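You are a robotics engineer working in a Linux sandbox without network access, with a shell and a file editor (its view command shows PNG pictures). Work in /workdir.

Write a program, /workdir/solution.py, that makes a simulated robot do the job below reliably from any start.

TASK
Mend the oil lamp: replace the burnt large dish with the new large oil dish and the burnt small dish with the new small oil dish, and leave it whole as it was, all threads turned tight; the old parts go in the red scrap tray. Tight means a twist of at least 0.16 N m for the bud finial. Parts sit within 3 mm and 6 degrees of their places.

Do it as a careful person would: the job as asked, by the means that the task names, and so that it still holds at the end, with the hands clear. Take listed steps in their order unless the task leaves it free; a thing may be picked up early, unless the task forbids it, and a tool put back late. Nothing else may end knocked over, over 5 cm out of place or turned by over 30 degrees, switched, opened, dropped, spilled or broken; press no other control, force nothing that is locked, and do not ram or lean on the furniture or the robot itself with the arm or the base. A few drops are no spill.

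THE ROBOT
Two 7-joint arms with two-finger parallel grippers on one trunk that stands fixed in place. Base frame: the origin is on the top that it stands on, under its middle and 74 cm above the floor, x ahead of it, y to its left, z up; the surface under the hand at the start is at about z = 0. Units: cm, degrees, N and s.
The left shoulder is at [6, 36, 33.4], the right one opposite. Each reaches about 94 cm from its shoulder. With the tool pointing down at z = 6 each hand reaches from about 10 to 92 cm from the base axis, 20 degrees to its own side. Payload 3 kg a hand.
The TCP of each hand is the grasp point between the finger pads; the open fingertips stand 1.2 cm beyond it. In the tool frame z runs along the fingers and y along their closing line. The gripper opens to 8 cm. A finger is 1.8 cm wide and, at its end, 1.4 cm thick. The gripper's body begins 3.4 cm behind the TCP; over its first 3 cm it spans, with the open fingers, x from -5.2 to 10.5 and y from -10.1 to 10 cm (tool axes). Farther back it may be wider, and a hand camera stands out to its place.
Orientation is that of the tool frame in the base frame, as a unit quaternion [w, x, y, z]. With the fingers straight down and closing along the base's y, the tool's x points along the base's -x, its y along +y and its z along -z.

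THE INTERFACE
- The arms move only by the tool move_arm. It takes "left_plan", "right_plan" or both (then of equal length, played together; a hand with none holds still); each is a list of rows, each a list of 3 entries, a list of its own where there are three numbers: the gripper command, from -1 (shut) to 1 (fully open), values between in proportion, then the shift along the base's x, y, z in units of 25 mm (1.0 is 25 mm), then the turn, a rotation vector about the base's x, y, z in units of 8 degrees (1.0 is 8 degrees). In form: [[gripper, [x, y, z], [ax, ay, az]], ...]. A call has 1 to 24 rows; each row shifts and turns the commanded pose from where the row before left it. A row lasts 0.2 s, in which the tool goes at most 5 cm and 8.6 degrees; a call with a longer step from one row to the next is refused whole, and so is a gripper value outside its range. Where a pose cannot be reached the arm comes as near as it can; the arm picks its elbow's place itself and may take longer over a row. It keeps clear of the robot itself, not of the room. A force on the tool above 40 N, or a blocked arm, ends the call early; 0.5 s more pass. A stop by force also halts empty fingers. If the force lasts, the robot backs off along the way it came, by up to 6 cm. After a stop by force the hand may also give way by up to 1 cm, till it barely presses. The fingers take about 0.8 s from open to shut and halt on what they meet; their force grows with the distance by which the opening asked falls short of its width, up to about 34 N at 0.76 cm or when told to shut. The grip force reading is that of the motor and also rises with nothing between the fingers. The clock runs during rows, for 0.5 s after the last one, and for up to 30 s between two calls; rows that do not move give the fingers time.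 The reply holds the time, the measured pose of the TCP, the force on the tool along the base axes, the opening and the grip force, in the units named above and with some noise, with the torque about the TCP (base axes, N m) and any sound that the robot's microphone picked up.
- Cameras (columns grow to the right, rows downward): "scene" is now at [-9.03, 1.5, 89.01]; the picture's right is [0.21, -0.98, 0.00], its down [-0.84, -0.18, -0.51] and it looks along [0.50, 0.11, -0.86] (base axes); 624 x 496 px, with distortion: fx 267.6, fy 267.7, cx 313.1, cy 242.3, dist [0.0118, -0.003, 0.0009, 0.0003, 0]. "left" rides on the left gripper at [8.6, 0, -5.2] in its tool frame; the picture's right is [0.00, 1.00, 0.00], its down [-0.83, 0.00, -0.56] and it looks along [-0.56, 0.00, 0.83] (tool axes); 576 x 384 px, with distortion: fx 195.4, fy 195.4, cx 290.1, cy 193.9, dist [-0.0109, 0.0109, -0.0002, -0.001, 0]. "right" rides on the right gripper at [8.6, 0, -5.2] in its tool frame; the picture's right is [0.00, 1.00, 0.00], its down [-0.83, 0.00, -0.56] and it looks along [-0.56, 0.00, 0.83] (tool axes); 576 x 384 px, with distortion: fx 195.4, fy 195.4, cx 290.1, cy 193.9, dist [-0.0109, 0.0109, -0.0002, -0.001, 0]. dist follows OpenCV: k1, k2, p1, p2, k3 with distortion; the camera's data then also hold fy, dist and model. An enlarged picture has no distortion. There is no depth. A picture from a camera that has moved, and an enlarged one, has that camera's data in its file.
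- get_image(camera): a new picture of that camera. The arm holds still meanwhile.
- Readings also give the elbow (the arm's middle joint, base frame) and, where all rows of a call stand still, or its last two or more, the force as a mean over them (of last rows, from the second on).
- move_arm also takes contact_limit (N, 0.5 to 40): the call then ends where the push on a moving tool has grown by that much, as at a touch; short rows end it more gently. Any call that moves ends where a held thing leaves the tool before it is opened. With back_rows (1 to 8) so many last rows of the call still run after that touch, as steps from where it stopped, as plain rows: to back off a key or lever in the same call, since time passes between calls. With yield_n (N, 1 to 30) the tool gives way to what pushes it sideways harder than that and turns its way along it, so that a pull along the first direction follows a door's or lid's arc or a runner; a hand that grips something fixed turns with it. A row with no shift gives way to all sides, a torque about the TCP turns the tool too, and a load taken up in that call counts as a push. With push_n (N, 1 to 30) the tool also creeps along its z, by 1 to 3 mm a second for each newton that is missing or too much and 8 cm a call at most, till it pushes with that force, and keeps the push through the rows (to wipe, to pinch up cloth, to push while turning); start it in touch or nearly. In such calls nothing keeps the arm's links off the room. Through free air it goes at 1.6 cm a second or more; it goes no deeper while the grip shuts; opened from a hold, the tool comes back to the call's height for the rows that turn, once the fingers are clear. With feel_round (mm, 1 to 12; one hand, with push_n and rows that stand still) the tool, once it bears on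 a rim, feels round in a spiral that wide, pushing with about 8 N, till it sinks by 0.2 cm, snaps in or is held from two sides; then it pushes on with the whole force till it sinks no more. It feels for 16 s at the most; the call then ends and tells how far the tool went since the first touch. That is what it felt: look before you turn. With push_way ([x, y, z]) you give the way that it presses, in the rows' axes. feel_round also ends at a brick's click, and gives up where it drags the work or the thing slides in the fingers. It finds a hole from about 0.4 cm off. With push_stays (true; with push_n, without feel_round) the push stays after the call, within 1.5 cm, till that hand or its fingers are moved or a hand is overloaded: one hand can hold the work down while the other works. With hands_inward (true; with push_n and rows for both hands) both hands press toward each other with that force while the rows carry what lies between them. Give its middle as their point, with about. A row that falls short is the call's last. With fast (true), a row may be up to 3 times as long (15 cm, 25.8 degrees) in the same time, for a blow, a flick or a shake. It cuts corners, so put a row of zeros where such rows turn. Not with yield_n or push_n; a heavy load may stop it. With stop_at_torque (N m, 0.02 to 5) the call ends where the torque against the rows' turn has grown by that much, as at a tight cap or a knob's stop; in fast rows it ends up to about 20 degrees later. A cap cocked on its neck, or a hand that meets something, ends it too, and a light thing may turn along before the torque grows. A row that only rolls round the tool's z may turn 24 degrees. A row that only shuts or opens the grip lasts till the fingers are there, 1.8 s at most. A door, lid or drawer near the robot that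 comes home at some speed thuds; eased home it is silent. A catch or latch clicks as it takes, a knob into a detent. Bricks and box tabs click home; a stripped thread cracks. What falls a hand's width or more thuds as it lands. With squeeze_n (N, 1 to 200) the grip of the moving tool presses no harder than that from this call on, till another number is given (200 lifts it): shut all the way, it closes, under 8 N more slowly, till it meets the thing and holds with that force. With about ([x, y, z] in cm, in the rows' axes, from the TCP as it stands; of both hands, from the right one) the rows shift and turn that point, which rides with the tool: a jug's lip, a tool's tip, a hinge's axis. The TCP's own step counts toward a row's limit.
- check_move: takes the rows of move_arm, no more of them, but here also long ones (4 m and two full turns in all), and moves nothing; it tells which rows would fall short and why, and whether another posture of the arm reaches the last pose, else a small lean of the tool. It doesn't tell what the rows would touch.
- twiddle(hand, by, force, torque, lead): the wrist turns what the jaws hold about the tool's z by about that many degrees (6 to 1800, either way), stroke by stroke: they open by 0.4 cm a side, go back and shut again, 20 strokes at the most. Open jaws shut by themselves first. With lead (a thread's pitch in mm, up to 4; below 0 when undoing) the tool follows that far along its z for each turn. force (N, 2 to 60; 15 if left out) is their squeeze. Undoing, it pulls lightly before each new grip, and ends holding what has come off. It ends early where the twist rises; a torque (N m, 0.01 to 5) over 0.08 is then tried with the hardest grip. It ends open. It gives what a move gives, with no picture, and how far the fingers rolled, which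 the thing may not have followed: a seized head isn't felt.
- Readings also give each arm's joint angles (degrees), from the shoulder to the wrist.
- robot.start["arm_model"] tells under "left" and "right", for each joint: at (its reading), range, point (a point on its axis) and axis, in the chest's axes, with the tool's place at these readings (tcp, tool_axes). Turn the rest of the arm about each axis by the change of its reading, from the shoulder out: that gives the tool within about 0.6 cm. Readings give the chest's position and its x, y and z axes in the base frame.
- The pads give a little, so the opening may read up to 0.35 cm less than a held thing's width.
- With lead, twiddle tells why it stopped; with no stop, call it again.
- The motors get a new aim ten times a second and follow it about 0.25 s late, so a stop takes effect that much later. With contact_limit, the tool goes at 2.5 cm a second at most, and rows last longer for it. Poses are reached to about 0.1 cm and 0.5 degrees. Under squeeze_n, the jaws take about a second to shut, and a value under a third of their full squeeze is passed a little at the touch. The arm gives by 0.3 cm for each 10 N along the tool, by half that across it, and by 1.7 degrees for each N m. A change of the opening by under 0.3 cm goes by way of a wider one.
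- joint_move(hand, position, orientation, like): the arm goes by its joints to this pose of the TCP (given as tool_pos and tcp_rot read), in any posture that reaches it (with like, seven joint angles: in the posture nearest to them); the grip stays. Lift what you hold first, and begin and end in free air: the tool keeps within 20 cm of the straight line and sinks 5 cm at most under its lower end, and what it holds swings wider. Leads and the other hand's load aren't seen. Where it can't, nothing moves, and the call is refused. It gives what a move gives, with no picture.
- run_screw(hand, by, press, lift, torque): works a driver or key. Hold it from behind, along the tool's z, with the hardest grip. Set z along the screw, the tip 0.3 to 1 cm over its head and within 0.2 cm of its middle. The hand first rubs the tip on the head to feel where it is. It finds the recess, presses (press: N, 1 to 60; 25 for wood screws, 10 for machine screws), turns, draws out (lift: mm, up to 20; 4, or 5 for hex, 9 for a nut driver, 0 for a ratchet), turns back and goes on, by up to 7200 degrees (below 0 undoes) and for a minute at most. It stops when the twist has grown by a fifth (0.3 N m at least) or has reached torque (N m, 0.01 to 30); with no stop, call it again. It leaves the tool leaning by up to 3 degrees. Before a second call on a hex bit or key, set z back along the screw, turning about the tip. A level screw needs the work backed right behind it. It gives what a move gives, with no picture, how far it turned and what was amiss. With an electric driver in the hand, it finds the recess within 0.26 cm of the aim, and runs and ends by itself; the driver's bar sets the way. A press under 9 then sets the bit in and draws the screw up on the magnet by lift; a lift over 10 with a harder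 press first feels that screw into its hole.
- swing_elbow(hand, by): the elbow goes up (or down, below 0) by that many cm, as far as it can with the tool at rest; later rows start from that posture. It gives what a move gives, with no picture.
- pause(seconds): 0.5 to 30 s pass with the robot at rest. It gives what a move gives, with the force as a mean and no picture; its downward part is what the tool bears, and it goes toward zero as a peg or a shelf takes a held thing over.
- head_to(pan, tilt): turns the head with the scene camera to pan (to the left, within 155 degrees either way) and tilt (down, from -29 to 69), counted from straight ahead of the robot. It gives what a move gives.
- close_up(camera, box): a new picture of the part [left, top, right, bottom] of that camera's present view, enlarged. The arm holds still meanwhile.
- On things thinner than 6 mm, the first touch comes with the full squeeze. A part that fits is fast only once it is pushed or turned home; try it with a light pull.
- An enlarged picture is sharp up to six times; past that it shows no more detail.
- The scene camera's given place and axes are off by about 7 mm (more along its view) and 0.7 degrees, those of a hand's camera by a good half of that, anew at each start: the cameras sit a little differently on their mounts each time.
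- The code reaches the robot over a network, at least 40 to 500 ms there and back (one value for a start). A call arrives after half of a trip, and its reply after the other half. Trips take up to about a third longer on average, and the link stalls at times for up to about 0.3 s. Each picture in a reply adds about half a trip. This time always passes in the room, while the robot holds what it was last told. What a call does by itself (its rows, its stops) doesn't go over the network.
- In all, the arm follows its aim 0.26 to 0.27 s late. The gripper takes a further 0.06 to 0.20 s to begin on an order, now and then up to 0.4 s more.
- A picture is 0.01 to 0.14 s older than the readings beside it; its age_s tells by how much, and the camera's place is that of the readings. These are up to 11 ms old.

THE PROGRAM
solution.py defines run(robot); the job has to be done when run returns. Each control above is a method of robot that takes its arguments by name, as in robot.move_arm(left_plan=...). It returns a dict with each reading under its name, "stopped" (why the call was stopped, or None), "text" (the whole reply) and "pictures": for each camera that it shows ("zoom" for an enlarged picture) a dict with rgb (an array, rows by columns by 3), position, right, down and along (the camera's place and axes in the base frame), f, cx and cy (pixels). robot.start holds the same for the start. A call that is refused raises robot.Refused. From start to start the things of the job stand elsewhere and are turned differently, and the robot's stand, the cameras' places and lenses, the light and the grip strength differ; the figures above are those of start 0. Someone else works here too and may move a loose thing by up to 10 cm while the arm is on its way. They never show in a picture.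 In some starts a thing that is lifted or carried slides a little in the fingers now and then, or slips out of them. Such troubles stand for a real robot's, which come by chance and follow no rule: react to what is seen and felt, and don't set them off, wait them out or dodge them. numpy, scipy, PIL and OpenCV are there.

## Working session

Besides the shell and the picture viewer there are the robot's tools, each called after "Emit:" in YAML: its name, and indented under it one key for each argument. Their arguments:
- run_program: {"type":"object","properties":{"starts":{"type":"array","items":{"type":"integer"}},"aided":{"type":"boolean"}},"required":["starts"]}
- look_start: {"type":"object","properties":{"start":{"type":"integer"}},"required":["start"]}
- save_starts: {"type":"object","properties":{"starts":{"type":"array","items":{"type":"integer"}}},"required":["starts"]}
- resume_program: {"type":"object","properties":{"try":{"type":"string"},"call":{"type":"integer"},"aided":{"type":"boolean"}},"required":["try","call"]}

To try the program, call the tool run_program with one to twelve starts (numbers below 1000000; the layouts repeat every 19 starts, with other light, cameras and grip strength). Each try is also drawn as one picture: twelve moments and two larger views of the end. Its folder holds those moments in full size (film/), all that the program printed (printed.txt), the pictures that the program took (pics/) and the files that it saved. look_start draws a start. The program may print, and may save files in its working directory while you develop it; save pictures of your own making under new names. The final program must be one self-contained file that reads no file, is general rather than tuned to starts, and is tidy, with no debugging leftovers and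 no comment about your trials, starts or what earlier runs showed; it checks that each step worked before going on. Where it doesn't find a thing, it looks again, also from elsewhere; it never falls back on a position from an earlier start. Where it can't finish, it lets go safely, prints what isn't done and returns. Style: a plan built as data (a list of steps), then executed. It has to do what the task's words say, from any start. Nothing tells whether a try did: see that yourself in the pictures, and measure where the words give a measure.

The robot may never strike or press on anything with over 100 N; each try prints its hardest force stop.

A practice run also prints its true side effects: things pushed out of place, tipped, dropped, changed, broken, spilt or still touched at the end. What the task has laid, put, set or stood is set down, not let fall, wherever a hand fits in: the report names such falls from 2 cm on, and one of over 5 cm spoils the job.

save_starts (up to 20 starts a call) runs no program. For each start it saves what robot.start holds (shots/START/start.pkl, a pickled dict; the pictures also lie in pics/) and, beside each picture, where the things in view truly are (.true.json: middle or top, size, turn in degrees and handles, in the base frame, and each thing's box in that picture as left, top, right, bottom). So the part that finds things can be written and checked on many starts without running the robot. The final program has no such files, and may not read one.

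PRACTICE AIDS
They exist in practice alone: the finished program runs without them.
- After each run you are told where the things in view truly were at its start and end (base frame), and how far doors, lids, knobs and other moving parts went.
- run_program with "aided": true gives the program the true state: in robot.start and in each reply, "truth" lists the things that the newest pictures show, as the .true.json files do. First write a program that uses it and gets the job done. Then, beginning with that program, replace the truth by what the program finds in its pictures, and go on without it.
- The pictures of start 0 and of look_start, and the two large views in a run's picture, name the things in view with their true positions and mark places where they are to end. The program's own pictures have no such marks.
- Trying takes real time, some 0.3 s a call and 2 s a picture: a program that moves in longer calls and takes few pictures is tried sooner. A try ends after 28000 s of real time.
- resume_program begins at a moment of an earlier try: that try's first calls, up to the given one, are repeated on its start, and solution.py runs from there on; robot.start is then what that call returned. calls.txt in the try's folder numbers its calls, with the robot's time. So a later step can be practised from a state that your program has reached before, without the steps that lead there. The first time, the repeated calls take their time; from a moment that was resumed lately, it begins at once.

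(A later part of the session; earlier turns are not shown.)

View /workdir/pics/m0.png

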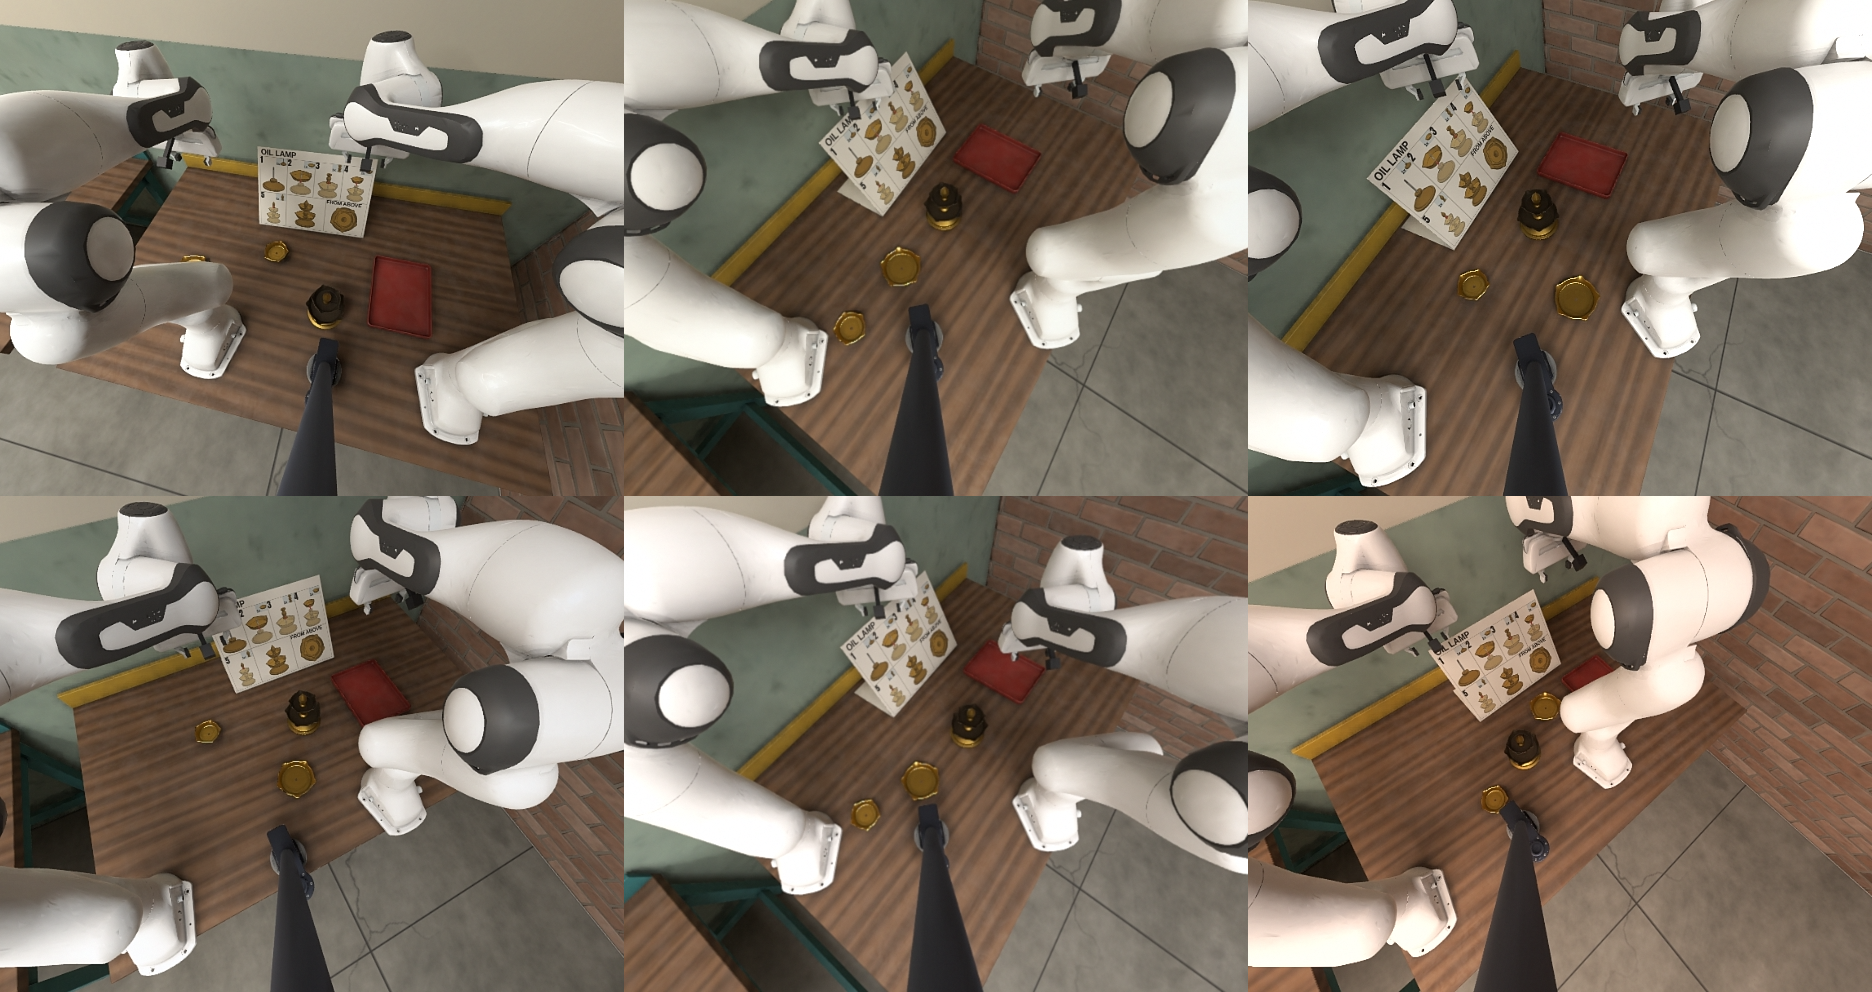

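View /workdir/pics/m6.png

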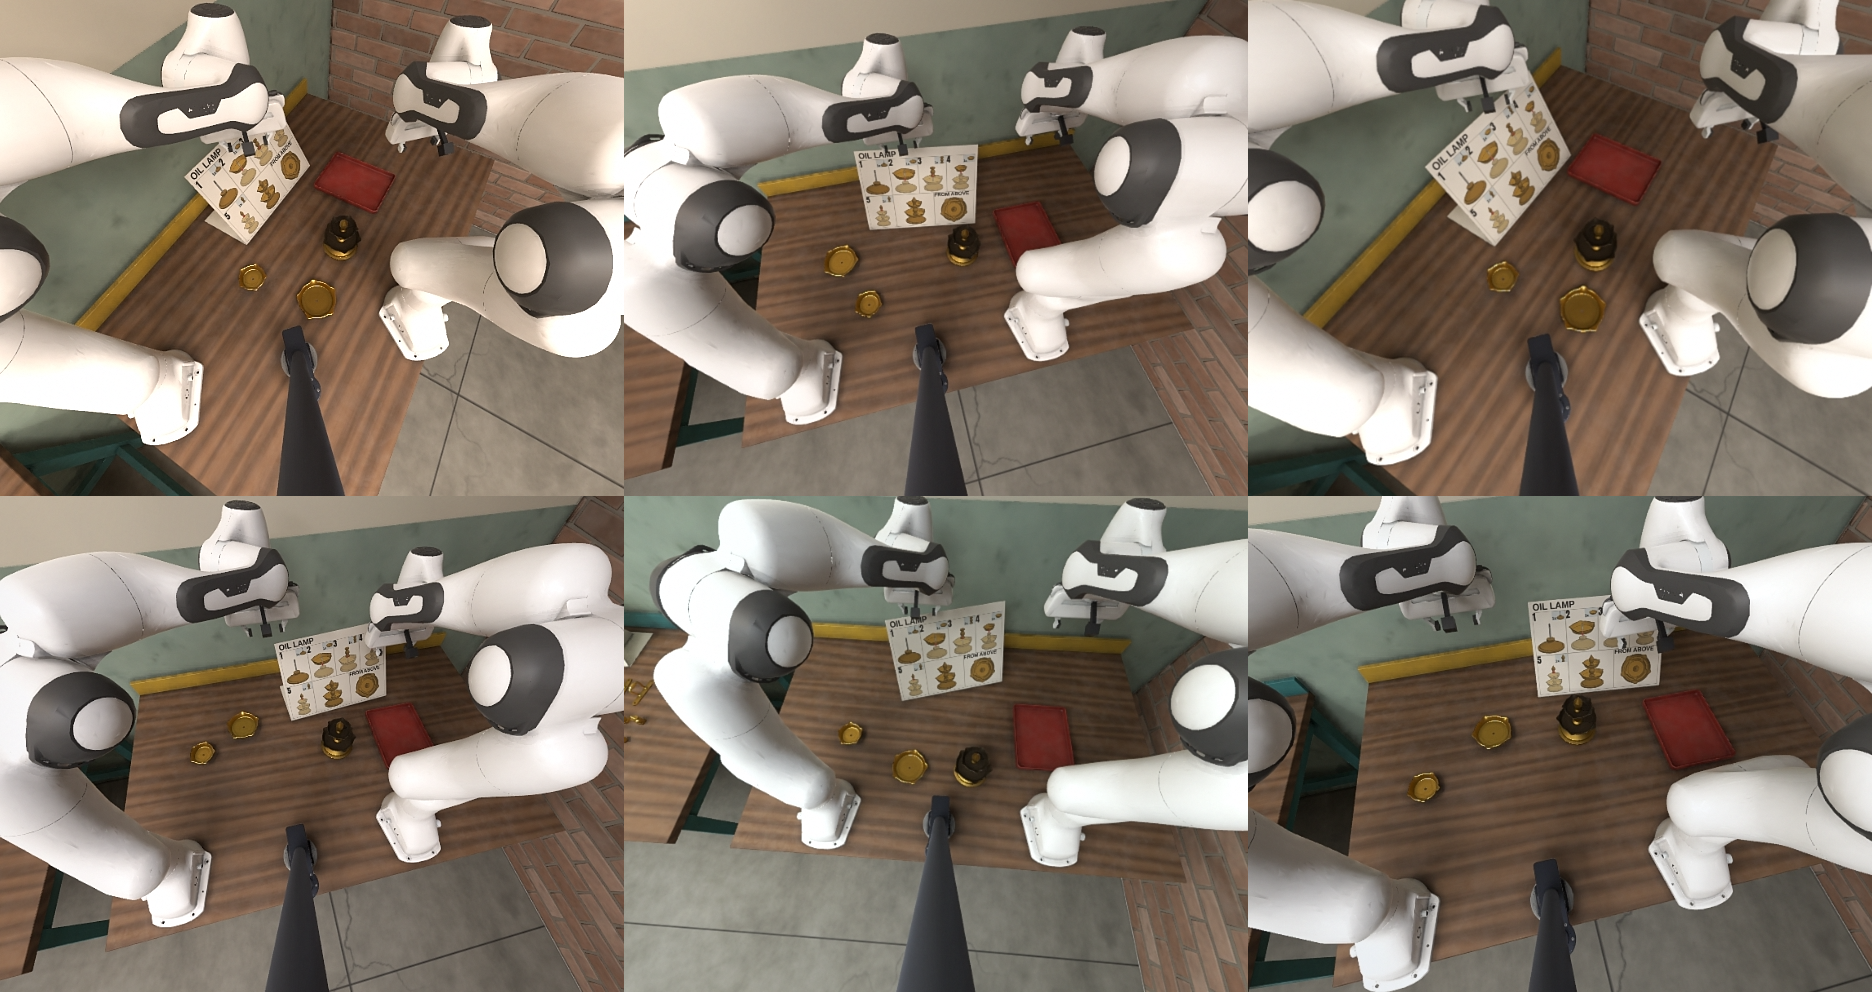

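View /workdir/pics/m12.png

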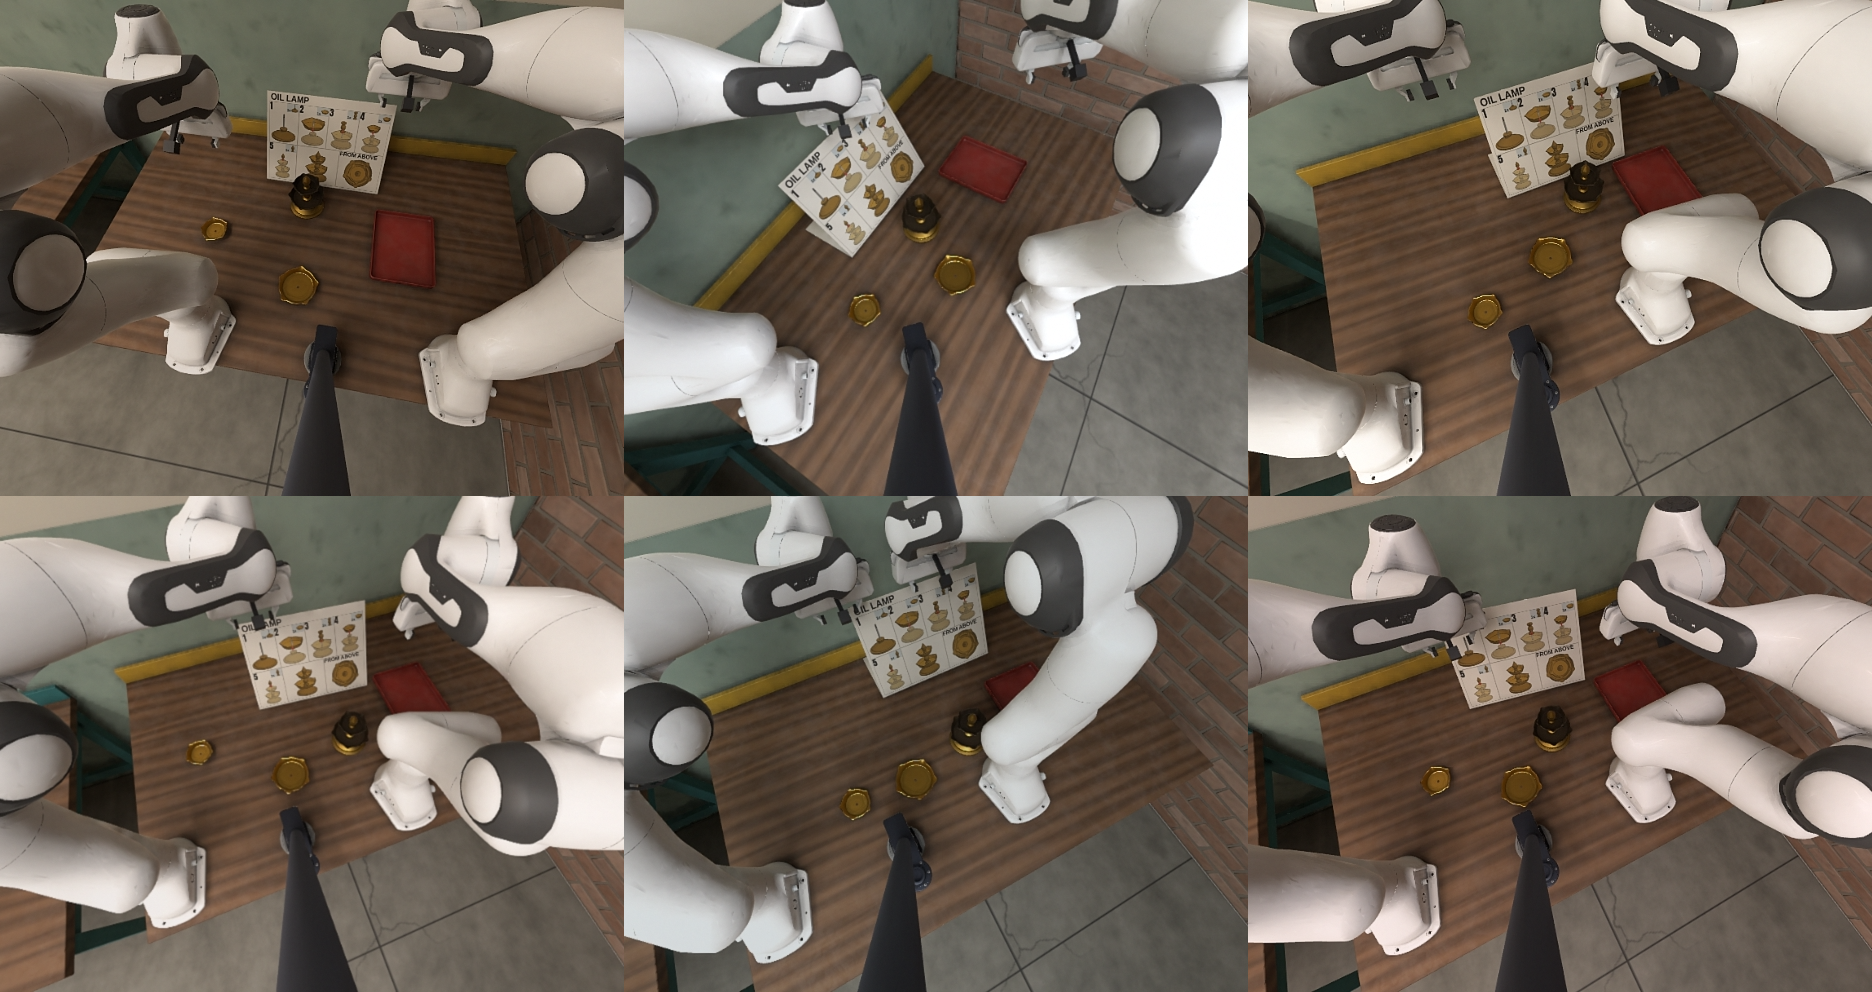

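```bash
cd /workdir; python3 -c "
import json,pickle
for i in range(19):
    d=pickle.load(open(f'shots/{i}/start.pkl','rb'))
    print('==',i,d['left_tool_pos'],d['right_tool_pos'],d['chest position'],d['head pan, tilt'],d['pictures']['scene']['position'])
    seen={}
    for c in ('scene','left','right'):
        for t in json.load(open(f'shots/{i}/pics/000_{c}.true.json'))['things']:
            seen[t['name']]=t
    for n,t in seen.items(): print('   ',n,t.get('centre',t.get('top')),t['size'],t['yaw'],t.get('foot_top_z'))
"
```

```text
== 0 [42.32, 47.59, 36.34] [48.5, -1.03, 39.14] [-0.01, 0.0, 33.41] [12.1, 59.5] [-9.03  1.5  89.01]
    oil lamp foot [18.1, 2.9, 5.7] [12.0, 12.0, 11.4] -102.0 [0.0, 11.4]
    large oil dish [21.8, 53.3, 1.0] [12.3, 12.3, 2.0] -80.0 [0.0, 2.0]
    small oil dish [35.7, 25.2, 1.0] [8.9, 8.9, 2.0] -61.0 [0.0, 2.0]
    bud finial [18.1, 2.9, 13.5] [2.5, 2.5, 5.8] -102.0 [10.6, 16.4]
    burnt large dish [17.7, 3.0, 5.4] [12.3, 12.3, 2.0] -102.0 [4.4, 6.4]
    burnt small dish [17.8, 3.0, 11.3] [8.9, 8.9, 2.0] -102.0 [10.3, 12.3]
    scrap [29.0, -21.0, 0.4] [19.4, 25.4] -90.0 None
    leaflet [58.1, 15.4, 13.3] [42.0, 19.3, 26.5] -87.0 [0.0, 26.5]
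== 1 [58.14, 6.39, 29.46] [52.38, -45.89, 31.49] [0.01, 0.01, 33.4] [-10.9, 65.9] [-9.82 -1.18 88.26]
    oil lamp foot [37.8, -13.3, 5.7] [12.0, 12.0, 11.4] -52.0 [0.0, 11.4]
    large oil dish [22.0, 3.3, 1.0] [12.3, 12.3, 2.0] 88.0 [0.0, 2.0]
    lamp stem [37.8, -13.3, 7.5] [3.0, 3.0, 5.6] -52.0 [4.7, 10.3]
    small oil dish [7.0, 20.0, 1.0] [8.9, 8.9, 2.0] 108.0 [0.0, 2.0]
    bud finial [37.8, -13.3, 13.5] [2.5, 2.5, 5.8] -52.0 [10.6, 16.4]
    burnt large dish [37.6, -13.5, 5.4] [12.3, 12.3, 2.0] -52.0 [4.4, 6.4]
    burnt small dish [37.6, -13.4, 11.3] [8.9, 8.9, 2.0] -52.0 [10.3, 12.3]
    scrap [56.6, -36.8, 0.4] [19.4, 25.4] -45.0 None
    leaflet [63.0, -0.1, 13.3] [42.0, 19.3, 26.5] -42.0 [0.0, 26.5]
    red scrap tray [56.6, -36.8, 1.1] [20.0, 26.0, 2.2] -45.0 [0.0, 2.2]
== 2 [60.67, -0.57, 37.73] [44.99, -49.32, 30.69] [-0.0, 0.01, 33.41] [-21.1, 62.5] [-9.7  -2.42 88.64]
    oil lamp foot [40.6, -15.1, 5.7] [12.0, 12.0, 11.4] -34.0 [0.0, 11.4]
    large oil dish [13.6, -16.1, 1.0] [12.3, 12.3, 2.0] -161.0 [0.0, 2.0]
    lamp stem [40.6, -15.1, 7.5] [3.0, 3.0, 5.6] -34.0 [4.7, 10.3]
    small oil dish [27.9, 9.1, 1.0] [8.9, 8.9, 2.0] 124.0 [0.0, 2.0]
    bud finial [40.6, -15.1, 13.5] [2.5, 2.5, 5.8] -34.0 [10.6, 16.4]
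    burnt large dish [40.4, -15.4, 5.4] [12.3, 12.3, 2.0] -34.0 [4.4, 6.4]
    burnt small dish [40.5, -15.3, 11.3] [8.9, 8.9, 2.0] -34.0 [10.3, 12.3]
    scrap [56.6, -36.8, 0.4] [19.4, 25.4] -45.0 None
    leaflet [62.6, 3.4, 13.3] [42.0, 19.3, 26.5] -45.0 [0.0, 26.5]
    red scrap tray [56.6, -36.8, 1.1] [20.0, 26.0, 2.2] -45.0 [0.0, 2.2]
== 3 [48.43, -2.65, 37.8] [39.6, -47.77, 40.3] [0.02, 0.01, 33.41] [-26.9, 61.8] [-9.89 -3.09 88.73]
    oil lamp foot [39.5, -23.8, 5.7] [12.0, 12.0, 11.4] -65.0 [0.0, 11.4]
    large oil dish [20.5, -11.4, 1.0] [12.3, 12.3, 2.0] 178.0 [0.0, 2.0]
    lamp stem [39.5, -23.8, 7.5] [3.0, 3.0, 5.6] -65.0 [4.7, 10.3]
    small oil dish [49.4, 8.7, 1.0] [8.9, 8.9, 2.0] -157.0 [0.0, 2.0]
    bud finial [39.5, -23.8, 13.5] [2.5, 2.5, 5.8] -65.0 [10.6, 16.4]
    burnt large dish [39.2, -23.9, 5.4] [12.3, 12.3, 2.0] -65.0 [4.4, 6.4]
    burnt small dish [39.3, -23.9, 11.3] [8.9, 8.9, 2.0] -65.0 [10.3, 12.3]
    scrap [39.0, -51.0, 0.4] [19.4, 25.4] -90.0 None
    red scrap tray [39.0, -51.0, 1.1] [20.0, 26.0, 2.2] -90.0 [0.0, 2.2]
    leaflet [70.9, -27.1, 13.3] [42.0, 19.3, 26.5] -91.0 [0.0, 26.5]
== 4 [55.77, 4.74, 35.58] [38.77, -33.65, 30.26] [-0.0, 0.0, 33.39] [-8.7, 64.7] [-9.63 -0.97 88.39]
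    oil lamp foot [32.6, -17.4, 5.7] [12.0, 12.0, 11.4] -85.0 [0.0, 11.4]
    large oil dish [17.0, 0.7, 1.0] [12.3, 12.3, 2.0] -45.0 [0.0, 2.0]
    lamp stem [32.6, -17.4, 7.5] [3.0, 3.0, 5.6] -85.0 [4.7, 10.3]
    small oil dish [9.1, 19.4, 1.0] [8.9, 8.9, 2.0] -156.0 [0.0, 2.0]
    bud finial [32.6, -17.4, 13.5] [2.5, 2.5, 5.8] -85.0 [10.6, 16.4]
    burnt large dish [32.3, -17.4, 5.4] [12.3, 12.3, 2.0] -85.0 [4.4, 6.4]
    burnt small dish [32.4, -17.4, 11.3] [8.9, 8.9, 2.0] -85.0 [10.3, 12.3]
    scrap [56.6, -36.8, 0.4] [19.4, 25.4] -45.0 None
    leaflet [64.5, 0.2, 13.3] [42.0, 19.3, 26.5] -44.0 [0.0, 26.5]
    red scrap tray [56.6, -36.8, 1.1] [20.0, 26.0, 2.2] -45.0 [0.0, 2.2]
== 5 [52.0, -10.43, 33.01] [45.75, -51.29, 39.84] [0.0, -0.01, 33.4] [-39.8, 67.0] [-11.28  -3.94  88.15]
    oil lamp foot [20.6, -15.4, 5.7] [12.0, 12.0, 11.4] -61.0 [0.0, 11.4]
    large oil dish [30.4, -33.1, 1.0] [12.3, 12.3, 2.0] -91.0 [0.0, 2.0]
    small oil dish [13.7, 2.4, 1.0] [8.9, 8.9, 2.0] 108.0 [0.0, 2.0]
    bud finial [20.6, -15.4, 13.5] [2.5, 2.5, 5.8] -61.0 [10.6, 16.4]
    burnt large dish [20.3, -15.5, 5.4] [12.3, 12.3, 2.0] -61.0 [4.4, 6.4]
    burnt small dish [20.4, -15.5, 11.3] [8.9, 8.9, 2.0] -61.0 [10.3, 12.3]
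    leaflet [52.4, -30.4, 13.3] [42.0, 19.3, 26.5] -88.0 [0.0, 26.5]
== 6 [48.51, -0.69, 36.72] [39.47, -44.25, 33.55] [0.01, 0.0, 33.4] [-16.3, 62.5] [-9.52 -1.89 88.65]
    oil lamp foot [32.3, -22.9, 5.7] [12.0, 12.0, 11.4] -100.0 [0.0, 11.4]
    large oil dish [15.1, -9.7, 1.0] [12.3, 12.3, 2.0] -59.0 [0.0, 2.0]
    lamp stem [32.3, -22.9, 7.5] [3.0, 3.0, 5.6] -100.0 [4.7, 10.3]
    small oil dish [27.8, 8.5, 1.0] [8.9, 8.9, 2.0] -84.0 [0.0, 2.0]
    bud finial [32.3, -22.9, 13.5] [2.5, 2.5, 5.8] -100.0 [10.6, 16.4]
    burnt large dish [32.0, -22.8, 5.4] [12.3, 12.3, 2.0] -100.0 [4.4, 6.4]
    burnt small dish [32.1, -22.8, 11.3] [8.9, 8.9, 2.0] -100.0 [10.3, 12.3]
    scrap [56.6, -36.8, 0.4] [19.4, 25.4] -45.0 None
    leaflet [62.3, -0.5, 13.3] [42.0, 19.3, 26.5] -47.0 [0.0, 26.5]
    red scrap tray [56.6, -36.8, 1.1] [20.0, 26.0, 2.2] -45.0 [0.0, 2.2]
== 7 [55.85, -4.14, 33.38] [50.11, -48.36, 32.32] [0.0, -0.01, 33.39] [-13.0, 61.7] [-9.32 -1.54 88.74]
    oil lamp foot [32.6, -19.5, 5.7] [12.0, 12.0, 11.4] -155.0 [0.0, 11.4]
    large oil dish [38.2, 25.2, 1.0] [12.3, 12.3, 2.0] -81.0 [0.0, 2.0]
    lamp stem [32.6, -19.5, 7.5] [3.0, 3.0, 5.6] -155.0 [4.7, 10.3]
    small oil dish [20.4, 17.1, 1.0] [8.9, 8.9, 2.0] 127.0 [0.0, 2.0]
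    bud finial [32.6, -19.5, 13.5] [2.5, 2.5, 5.8] -155.0 [10.6, 16.4]
    burnt large dish [32.5, -19.2, 5.4] [12.3, 12.3, 2.0] -155.0 [4.4, 6.4]
    burnt small dish [32.5, -19.3, 11.3] [8.9, 8.9, 2.0] -155.0 [10.3, 12.3]
    scrap [34.0, -46.0, 0.4] [19.4, 25.4] -90.0 None
    leaflet [56.4, -8.6, 13.3] [42.0, 19.3, 26.5] -99.0 [0.0, 26.5]
    red scrap tray [34.0, -46.0, 1.1] [20.0, 26.0, 2.2] -90.0 [0.0, 2.2]
== 8 [57.26, -1.15, 34.71] [35.19, -50.59, 35.06] [0.0, 0.01, 33.41] [-14.6, 62.6] [-9.48 -1.69 88.63]
    oil lamp foot [28.8, -21.3, 5.7] [12.0, 12.0, 11.4] -60.0 [0.0, 11.4]
    large oil dish [13.0, -12.5, 1.0] [12.3, 12.3, 2.0] 142.0 [0.0, 2.0]
    lamp stem [28.8, -21.3, 7.5] [3.0, 3.0, 5.6] -60.0 [4.7, 10.3]
    small oil dish [27.5, 6.5, 1.0] [8.9, 8.9, 2.0] 141.0 [0.0, 2.0]
    bud finial [28.8, -21.3, 13.5] [2.5, 2.5, 5.8] -60.0 [10.6, 16.4]
    burnt large dish [28.5, -21.4, 5.4] [12.3, 12.3, 2.0] -60.0 [4.4, 6.4]
    burnt small dish [28.6, -21.4, 11.3] [8.9, 8.9, 2.0] -60.0 [10.3, 12.3]
    scrap [56.6, -36.8, 0.4] [19.4, 25.4] -45.0 None
    leaflet [59.3, -2.4, 13.3] [42.0, 19.3, 26.5] -48.0 [0.0, 26.5]
    red scrap tray [56.6, -36.8, 1.1] [20.0, 26.0, 2.2] -45.0 [0.0, 2.2]
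== 9 [57.01, -2.69, 38.53] [49.96, -41.56, 29.69] [0.0, 0.01, 33.4] [-13.1, 59.6] [-9.06 -1.61 89.  ]
    oil lamp foot [35.2, -21.1, 5.7] [12.0, 12.0, 11.4] -84.0 [0.0, 11.4]
    large oil dish [51.3, 13.2, 1.0] [12.3, 12.3, 2.0] 160.0 [0.0, 2.0]
    lamp stem [35.2, -21.1, 7.5] [3.0, 3.0, 5.6] -84.0 [4.7, 10.3]
    small oil dish [42.0, 28.9, 1.0] [8.9, 8.9, 2.0] -147.0 [0.0, 2.0]
    bud finial [35.2, -21.1, 13.5] [2.5, 2.5, 5.8] -84.0 [10.6, 16.4]
    burnt large dish [34.9, -21.1, 5.4] [12.3, 12.3, 2.0] -84.0 [4.4, 6.4]
    burnt small dish [35.0, -21.1, 11.3] [8.9, 8.9, 2.0] -84.0 [10.3, 12.3]
    scrap [34.0, -46.0, 0.4] [19.4, 25.4] -90.0 None
    leaflet [61.4, -26.2, 13.3] [42.0, 19.3, 26.5] -85.0 [0.0, 26.5]
    red scrap tray [34.0, -46.0, 1.1] [20.0, 26.0, 2.2] -90.0 [0.0, 2.2]
== 10 [61.07, 10.41, 30.6] [54.24, -35.03, 34.23] [-0.0, -0.0, 33.41] [3.9, 65.5] [-9.66  0.44 88.31]
    oil lamp foot [19.3, -10.0, 5.7] [12.0, 12.0, 11.4] -85.0 [0.0, 11.4]
    large oil dish [18.4, 11.6, 1.0] [12.3, 12.3, 2.0] -69.0 [0.0, 2.0]
    small oil dish [29.6, 35.1, 1.0] [8.9, 8.9, 2.0] -119.0 [0.0, 2.0]
    bud finial [19.3, -10.0, 13.5] [2.5, 2.5, 5.8] -85.0 [10.6, 16.4]
    burnt large dish [19.0, -10.0, 5.4] [12.3, 12.3, 2.0] -85.0 [4.4, 6.4]
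    burnt small dish [19.0, -10.0, 11.3] [8.9, 8.9, 2.0] -85.0 [10.3, 12.3]
    scrap [34.0, -36.0, 0.4] [19.4, 25.4] -90.0 None
    leaflet [61.6, 0.6, 13.3] [42.0, 19.3, 26.5] -73.0 [0.0, 26.5]
    red scrap tray [34.0, -36.0, 1.1] [20.0, 26.0, 2.2] -90.0 [0.0, 2.2]
== 11 [59.29, 9.62, 36.97] [44.07, -31.21, 36.41] [-0.01, 0.02, 33.4] [-13.1, 58.7] [-8.95 -1.63 89.11]
    oil lamp foot [46.7, -17.5, 5.7] [12.0, 12.0, 11.4] -119.0 [0.0, 11.4]
    large oil dish [51.2, 8.9, 1.0] [12.3, 12.3, 2.0] 109.0 [0.0, 2.0]
    lamp stem [46.7, -17.5, 7.5] [3.0, 3.0, 5.6] -119.0 [4.7, 10.3]
    small oil dish [36.2, 30.0, 1.0] [8.9, 8.9, 2.0] -91.0 [0.0, 2.0]
    bud finial [46.7, -17.5, 13.5] [2.5, 2.5, 5.8] -119.0 [10.6, 16.4]
    burnt large dish [46.4, -17.4, 5.4] [12.3, 12.3, 2.0] -119.0 [4.4, 6.4]
    burnt small dish [46.5, -17.4, 11.3] [8.9, 8.9, 2.0] -119.0 [10.3, 12.3]
    scrap [39.0, -51.0, 0.4] [19.4, 25.4] -90.0 None
    leaflet [69.6, -29.7, 13.3] [42.0, 19.3, 26.5] -96.0 [0.0, 26.5]
    red scrap tray [39.0, -51.0, 1.1] [20.0, 26.0, 2.2] -90.0 [0.0, 2.2]
== 12 [42.25, 39.35, 34.67] [62.48, -10.76, 36.17] [0.0, 0.0, 33.41] [10.0, 62.1] [-9.3   1.18 88.7 ]
    oil lamp foot [50.9, 13.3, 5.7] [12.0, 12.0, 11.4] -100.0 [0.0, 11.4]
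    large oil dish [19.9, 10.4, 1.0] [12.3, 12.3, 2.0] 17.0 [0.0, 2.0]
    lamp stem [50.9, 13.3, 7.5] [3.0, 3.0, 5.6] -100.0 [4.7, 10.3]
    small oil dish [34.8, 42.4, 1.0] [8.9, 8.9, 2.0] -32.0 [0.0, 2.0]
    bud finial [50.9, 13.3, 13.5] [2.5, 2.5, 5.8] -100.0 [10.6, 16.4]
    burnt large dish [50.6, 13.4, 5.4] [12.3, 12.3, 2.0] -100.0 [4.4, 6.4]
    burnt small dish [50.7, 13.3, 11.3] [8.9, 8.9, 2.0] -100.0 [10.3, 12.3]
    scrap [39.0, -21.0, 0.4] [19.4, 25.4] -90.0 None
    leaflet [69.7, 9.4, 13.3] [42.0, 19.3, 26.5] -91.0 [0.0, 26.5]
    red scrap tray [39.0, -21.0, 1.1] [20.0, 26.0, 2.2] -90.0 [0.0, 2.2]
== 13 [55.83, 4.2, 31.1] [50.23, -46.15, 39.74] [-0.02, 0.01, 33.4] [-15.0, 63.4] [-9.59 -1.71 88.55]
    oil lamp foot [39.7, -9.9, 5.7] [12.0, 12.0, 11.4] -14.0 [0.0, 11.4]
    large oil dish [20.0, -15.8, 1.0] [12.3, 12.3, 2.0] -46.0 [0.0, 2.0]
    lamp stem [39.7, -9.9, 7.5] [3.0, 3.0, 5.6] -14.0 [4.7, 10.3]
    small oil dish [16.7, 12.2, 1.0] [8.9, 8.9, 2.0] -98.0 [0.0, 2.0]
    bud finial [39.7, -9.9, 13.5] [2.5, 2.5, 5.8] -14.0 [10.6, 16.4]
    burnt large dish [39.6, -10.2, 5.4] [12.3, 12.3, 2.0] -14.0 [4.4, 6.4]
    burnt small dish [39.7, -10.1, 11.3] [8.9, 8.9, 2.0] -14.0 [10.3, 12.3]
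    scrap [56.6, -36.8, 0.4] [19.4, 25.4] -45.0 None
    leaflet [55.9, 4.9, 13.3] [42.0, 19.3, 26.5] -46.0 [0.0, 26.5]
    red scrap tray [56.6, -36.8, 1.1] [20.0, 26.0, 2.2] -45.0 [0.0, 2.2]
== 14 [57.57, -1.2, 37.0] [37.98, -41.14, 39.7] [0.0, 0.0, 33.4] [-23.6, 64.7] [-10.08  -2.58  88.4 ]
    oil lamp foot [39.9, -32.4, 5.7] [12.0, 12.0, 11.4] -81.0 [0.0, 11.4]
    large oil dish [24.6, -14.8, 1.0] [12.3, 12.3, 2.0] 174.0 [0.0, 2.0]
    lamp stem [39.9, -32.4, 7.5] [3.0, 3.0, 5.6] -81.0 [4.7, 10.3]
    small oil dish [17.2, 6.6, 1.0] [8.9, 8.9, 2.0] 40.0 [0.0, 2.0]
    bud finial [39.9, -32.4, 13.5] [2.5, 2.5, 5.8] -81.0 [10.6, 16.4]
    burnt large dish [39.6, -32.4, 5.4] [12.3, 12.3, 2.0] -81.0 [4.4, 6.4]
    burnt small dish [39.7, -32.4, 11.3] [8.9, 8.9, 2.0] -81.0 [10.3, 12.3]
    scrap [34.0, -56.0, 0.4] [19.4, 25.4] -90.0 None
    leaflet [58.6, -31.5, 13.3] [42.0, 19.3, 26.5] -89.0 [0.0, 26.5]
    red scrap tray [34.0, -56.0, 1.1] [20.0, 26.0, 2.2] -90.0 [0.0, 2.2]
== 15 [48.07, -6.65, 39.42] [32.37, -47.16, 37.2] [0.01, 0.02, 33.41] [-20.0, 64.2] [-9.87 -2.23 88.45]
    oil lamp foot [25.4, -27.2, 5.7] [12.0, 12.0, 11.4] -52.0 [0.0, 11.4]
    large oil dish [19.8, -4.4, 1.0] [12.3, 12.3, 2.0] 29.0 [0.0, 2.0]
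    lamp stem [25.4, -27.2, 7.5] [3.0, 3.0, 5.6] -52.0 [4.7, 10.3]
    small oil dish [37.5, 22.9, 1.0] [8.9, 8.9, 2.0] -161.0 [0.0, 2.0]
    bud finial [25.4, -27.2, 13.5] [2.5, 2.5, 5.8] -52.0 [10.6, 16.4]
    burnt large dish [25.1, -27.4, 5.4] [12.3, 12.3, 2.0] -52.0 [4.4, 6.4]
    burnt small dish [25.2, -27.4, 11.3] [8.9, 8.9, 2.0] -52.0 [10.3, 12.3]
    scrap [34.0, -56.0, 0.4] [19.4, 25.4] -90.0 None
    leaflet [55.6, -22.7, 13.3] [42.0, 19.3, 26.5] -95.0 [0.0, 26.5]
    red scrap tray [34.0, -56.0, 1.1] [20.0, 26.0, 2.2] -90.0 [0.0, 2.2]
== 16 [57.32, -9.57, 30.44] [57.31, -35.98, 30.42] [-0.0, -0.0, 33.41] [-26.9, 65.8] [-10.38  -2.85  88.27]
    oil lamp foot [21.3, -31.3, 5.7] [12.0, 12.0, 11.4] -107.0 [0.0, 11.4]
    large oil dish [16.1, -10.5, 1.0] [12.3, 12.3, 2.0] -29.0 [0.0, 2.0]
    small oil dish [17.2, 8.2, 1.0] [8.9, 8.9, 2.0] -49.0 [0.0, 2.0]
    bud finial [21.3, -31.3, 13.5] [2.5, 2.5, 5.8] -107.0 [10.6, 16.4]
    burnt large dish [21.0, -31.2, 5.4] [12.3, 12.3, 2.0] -107.0 [4.4, 6.4]
    burnt small dish [21.1, -31.2, 11.3] [8.9, 8.9, 2.0] -107.0 [10.3, 12.3]
    leaflet [57.5, -33.6, 13.3] [42.0, 19.3, 26.5] -89.0 [0.0, 26.5]
== 17 [48.49, -1.22, 31.28] [30.85, -43.61, 32.86] [0.02, -0.03, 33.4] [-25.1, 65.6] [-10.27  -2.69  88.29]
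    oil lamp foot [28.7, -18.9, 5.7] [12.0, 12.0, 11.4] -109.0 [0.0, 11.4]
    large oil dish [16.8, -2.5, 1.0] [12.3, 12.3, 2.0] -173.0 [0.0, 2.0]
    lamp stem [28.7, -18.9, 7.5] [3.0, 3.0, 5.6] -109.0 [4.7, 10.3]
    small oil dish [29.7, 19.8, 1.0] [8.9, 8.9, 2.0] 165.0 [0.0, 2.0]
    bud finial [28.7, -18.9, 13.5] [2.5, 2.5, 5.8] -109.0 [10.6, 16.4]
    burnt large dish [28.4, -18.8, 5.4] [12.3, 12.3, 2.0] -109.0 [4.4, 6.4]
    burnt small dish [28.5, -18.8, 11.3] [8.9, 8.9, 2.0] -109.0 [10.3, 12.3]
    scrap [29.0, -51.0, 0.4] [19.4, 25.4] -90.0 None
    leaflet [56.3, -19.6, 13.3] [42.0, 19.3, 26.5] -99.0 [0.0, 26.5]
    red scrap tray [29.0, -51.0, 1.1] [20.0, 26.0, 2.2] -90.0 [0.0, 2.2]
== 18 [55.83, -4.11, 33.94] [38.81, -55.0, 40.29] [-0.01, 0.01, 33.4] [-20.5, 65.6] [-10.07  -2.21  88.29]
    oil lamp foot [28.3, -27.5, 5.7] [12.0, 12.0, 11.4] -111.0 [0.0, 11.4]
    large oil dish [19.9, -5.9, 1.0] [12.3, 12.3, 2.0] 27.0 [0.0, 2.0]
    lamp stem [28.3, -27.5, 7.5] [3.0, 3.0, 5.6] -111.0 [4.7, 10.3]
    small oil dish [18.2, 10.5, 1.0] [8.9, 8.9, 2.0] -144.0 [0.0, 2.0]
    bud finial [28.3, -27.5, 13.5] [2.5, 2.5, 5.8] -111.0 [10.6, 16.4]
    burnt large dish [28.0, -27.4, 5.4] [12.3, 12.3, 2.0] -111.0 [4.4, 6.4]
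    burnt small dish [28.0, -27.4, 11.3] [8.9, 8.9, 2.0] -111.0 [10.3, 12.3]
    scrap [29.0, -56.0, 0.4] [19.4, 25.4] -90.0 None
    leaflet [54.9, -20.1, 13.3] [42.0, 19.3, 26.5] -95.0 [0.0, 26.5]
    red scrap tray [29.0, -56.0, 1.1] [20.0, 26.0, 2.2] -90.0 [0.0, 2.2]
```

```bash
cd /workdir; cat > solution.py <<'E'
import numpy as np
def run(robot):
    s=robot.start
    print(s['truth'])
    T=s['truth']
    print(type(T))
    r=robot.close_up(camera='scene',box=[228,135,362,240]); print(r['text']); print({k:v for k,v in r['pictures']['zoom'].items() if k!='rgb'}, r['pictures']['zoom']['rgb'].shape); print(r.keys())
    r=robot.close_up(camera='scene',box=[290,205,394,288])
    r=robot.close_up(camera='scene',box=[180,240,284,323])
    print(r['truth'])
E
```

```text
(no output)
```

Emit:
run_program:
  starts: [7]
  aided: true

```text
start 7: the program ran to its end; ended at 1 s after 3 calls; force stops 0; side effects: none; picture: runs/002_start7/film.png
truly, at the start (base frame, cm): oil lamp foot middle [32.6, -19.5, 5.7], turned -155.0 degrees; large oil dish middle [38.2, 25.2, 1.0], turned -81.0 degrees; lamp stem middle [32.6, -19.5, 7.5], turned -155.0 degrees; small oil dish middle [20.4, 17.1, 1.0], turned 127.0 degrees; bud finial middle [32.6, -19.5, 13.5], turned -155.0 degrees; burnt large dish middle [32.5, -19.2, 5.4], turned -155.0 degrees; burnt small dish middle [32.5, -19.3, 11.3], turned -155.0 degrees; scrap top [34.0, -46.0, 0.4], turned -90.0 degrees; leaflet middle [56.4, -8.6, 13.3], turned -99.0 degrees; red scrap tray middle [34.0, -46.0, 1.1], turned -90.0 degrees
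truly, at the end (base frame, cm): oil lamp foot middle [32.6, -19.5, 5.7], turned -155.0 degrees; large oil dish middle [38.2, 25.2, 1.0], turned -81.0 degrees; lamp stem middle [32.6, -19.5, 7.5], turned -155.0 degrees; small oil dish middle [20.4, 17.1, 1.0], turned 127.0 degrees; bud finial middle [32.6, -19.5, 13.5], turned -155.0 degrees; burnt large dish middle [32.5, -19.2, 5.4], turned -155.0 degrees; burnt small dish middle [32.5, -19.3, 11.3], turned -155.0 degrees; scrap top [34.0, -46.0, 0.4], turned -90.0 degrees; leaflet middle [56.4, -8.6, 13.3], turned -99.0 degrees; red scrap tray middle [34.0, -46.0, 1.1], turned -90.0 degrees
0, 'foot_top_z': [0.0, 2.0]}, {'name': 'bud finial', 'centre': [32.6, -19.5, 13.5], 'size': [2.5, 2.5, 5.8], 'yaw': -155.0, 'tilt': 0, 'foot_top_z': [10.6, 16.4]}, {'name': 'burnt large dish', 'centre': [32.5, -19.2, 5.4], 'size': [12.3, 12.3, 2.0], 'yaw': -155.0, 'tilt': 0, 'foot_top_z': [4.4, 6.4]}, {'name': 'burnt small dish', 'centre': [32.5, -19.3, 11.3], 'size': [8.9, 8.9, 2.0], 'yaw': -155.0, 'tilt': 0, 'foot_top_z': [10.3, 12.3]}, {'name': 'scrap', 'top': [34.0, -46.0, 0.4], 'size': [19.4, 25.4], 'yaw': -90.0}, {'name': 'leaflet', 'centre': [56.4, -8.6, 13.3], 'size': [42.0, 19.3, 26.5], 'yaw': -99.0, 'tilt': 0, 'foot_top_z': [0.0, 26.5]}, {'name': 'red scrap tray', 'centre': [34.0, -46.0, 1.1], 'size': [20.0, 26.0, 2.2], 'yaw': -90.0, 'tilt': 0, 'foot_top_z': [0.0, 2.2]}]
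<class 'list'>
4.66 times; it has an f, cx and cy of its own
{'position': array([-9.32, -1.54, 88.74]), 'right': array([-0.2247, -0.9744,  0.    ]), 'down': array([-0.8579,  0.1978, -0.4742]), 'along': array([ 0.4621, -0.1066, -0.8804]), 'f': 1228.7, 'cx': 396.2, 'cy': 503.2, 'age_s': 0.036} (497, 624, 3)
dict_keys(['stopped', 'text', '4.66 times; it has an f, cx and cy of its own', 'truth', 'pictures'])
[{'name': 'oil lamp foot', 'centre': [32.6, -19.5, 5.7], 'size': [12.0, 12.0, 11.4], 'yaw': -155.0, 'tilt': 0, 'foot_top_z': [0.0, 11.4]}, {'name': 'large oil dish', 'centre': [38.2, 25.2, 1.0], 'size': [12.3, 12.3, 2.0], 'yaw': -81.0, 'tilt': 0, 'foot_top_z': [0.0, 2.0]}, {'name': 'lamp stem', 'centre': [32.6, -19.5, 7.5], 'size': [3.0, 3.0, 5.6], 'yaw': -155.0, 'tilt': 0, 'foot_top_z': [4.7, 10.3]}, {'name': 'small oil dish', 'centre': [20.4, 17.1, 1.0], 'size': [8.9, 8.9, 2.0], 'yaw': 127.0, 'tilt': 0, 'foot_top_z': [0.0, 2.0]}, {'name': 'bud finial', 'centre': [32.6, -19.5, 13.5], 'size': [2.5, 2.5, 5.8], 'yaw': -155.0, 'tilt': 0, 'foot_top_z': [10.6, 16.4]}, {'name': 'burnt large dish', 'centre': [32.5, -19.2, 5.4], 'size': [12.3, 12.3, 2.0], 'yaw': -155.0, 'tilt': 0, 'foot_top_z': [4.4, 6.4]}, {'name': 'burnt small dish', 'centre': [32.5, -19.3, 11.3], 'size': [8.9, 8.9, 2.0], 'yaw': -155.0, 'tilt': 0, 'foot_top_z': [10.3, 12.3]}, {'name': 'scrap', 'top': [34.0, -46.0, 0.4], 'size': [19.4, 25.4], 'yaw': -90.0}, {'name': 'leaflet', 'centre': [56.4, -8.6, 13.3], 'size': [42.0, 19.3, 26.5], 'yaw': -99.0, 'tilt': 0, 'foot_top_z': [0.0, 26.5]}, {'name': 'red scrap tray', 'centre': [34.0, -46.0, 1.1], 'size': [20.0, 26.0, 2.2], 'yaw': -90.0, 'tilt': 0, 'foot_top_z': [0.0, 2.2]}]
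```

```bash
cd /workdir; ls -R runs/002_start7; cat runs/002_start7/calls.txt; cat > mont.py <<'E'
import sys
from PIL import Image
def mont(files,out,cols=3,scale=1.0):
    ims=[Image.open(f).convert('RGB') for f in files]
    ims=[i.resize((int(i.width*scale),int(i.height*scale)),Image.LANCZOS) for i in ims]
    w=max(i.width for i in ims);h=max(i.height for i in ims)
    cols=min(cols,len(ims))
    W=Image.new('RGB',(w*cols,h*((len(ims)+cols-1)//cols)))
    for k,i in enumerate(ims): W.paste(i,(k%cols*w,k//cols*h))
    W.save(out)
if __name__=='__main__':
    mont(sys.argv[3:],'pics/m.png',int(sys.argv[1]),float(sys.argv[2]))
E
python3 mont.py 2 1.6 runs/002_start7/pics/*zoom*.png
```

```text
runs/002_start7:
calls.txt
film
film.png
pics
printed.txt
solution.py

runs/002_start7/film:
00_0s.png
01_0s.png
02_0s.png
03_0s.png
04_0s.png
05_0s.png
06_1s.png
07_1s.png
08_1s.png
09_1s.png
10_1s.png
11_1s.png

runs/002_start7/pics:
000_left.json
000_left.png
000_right.json
000_right.png
000_scene.json
000_scene.png
001_zoom.json
001_zoom.png
002_zoom.json
002_zoom.png
003_zoom.json
003_zoom.png
1 0.1 s close_up
2 0.4 s close_up
3 0.5 s close_up
```

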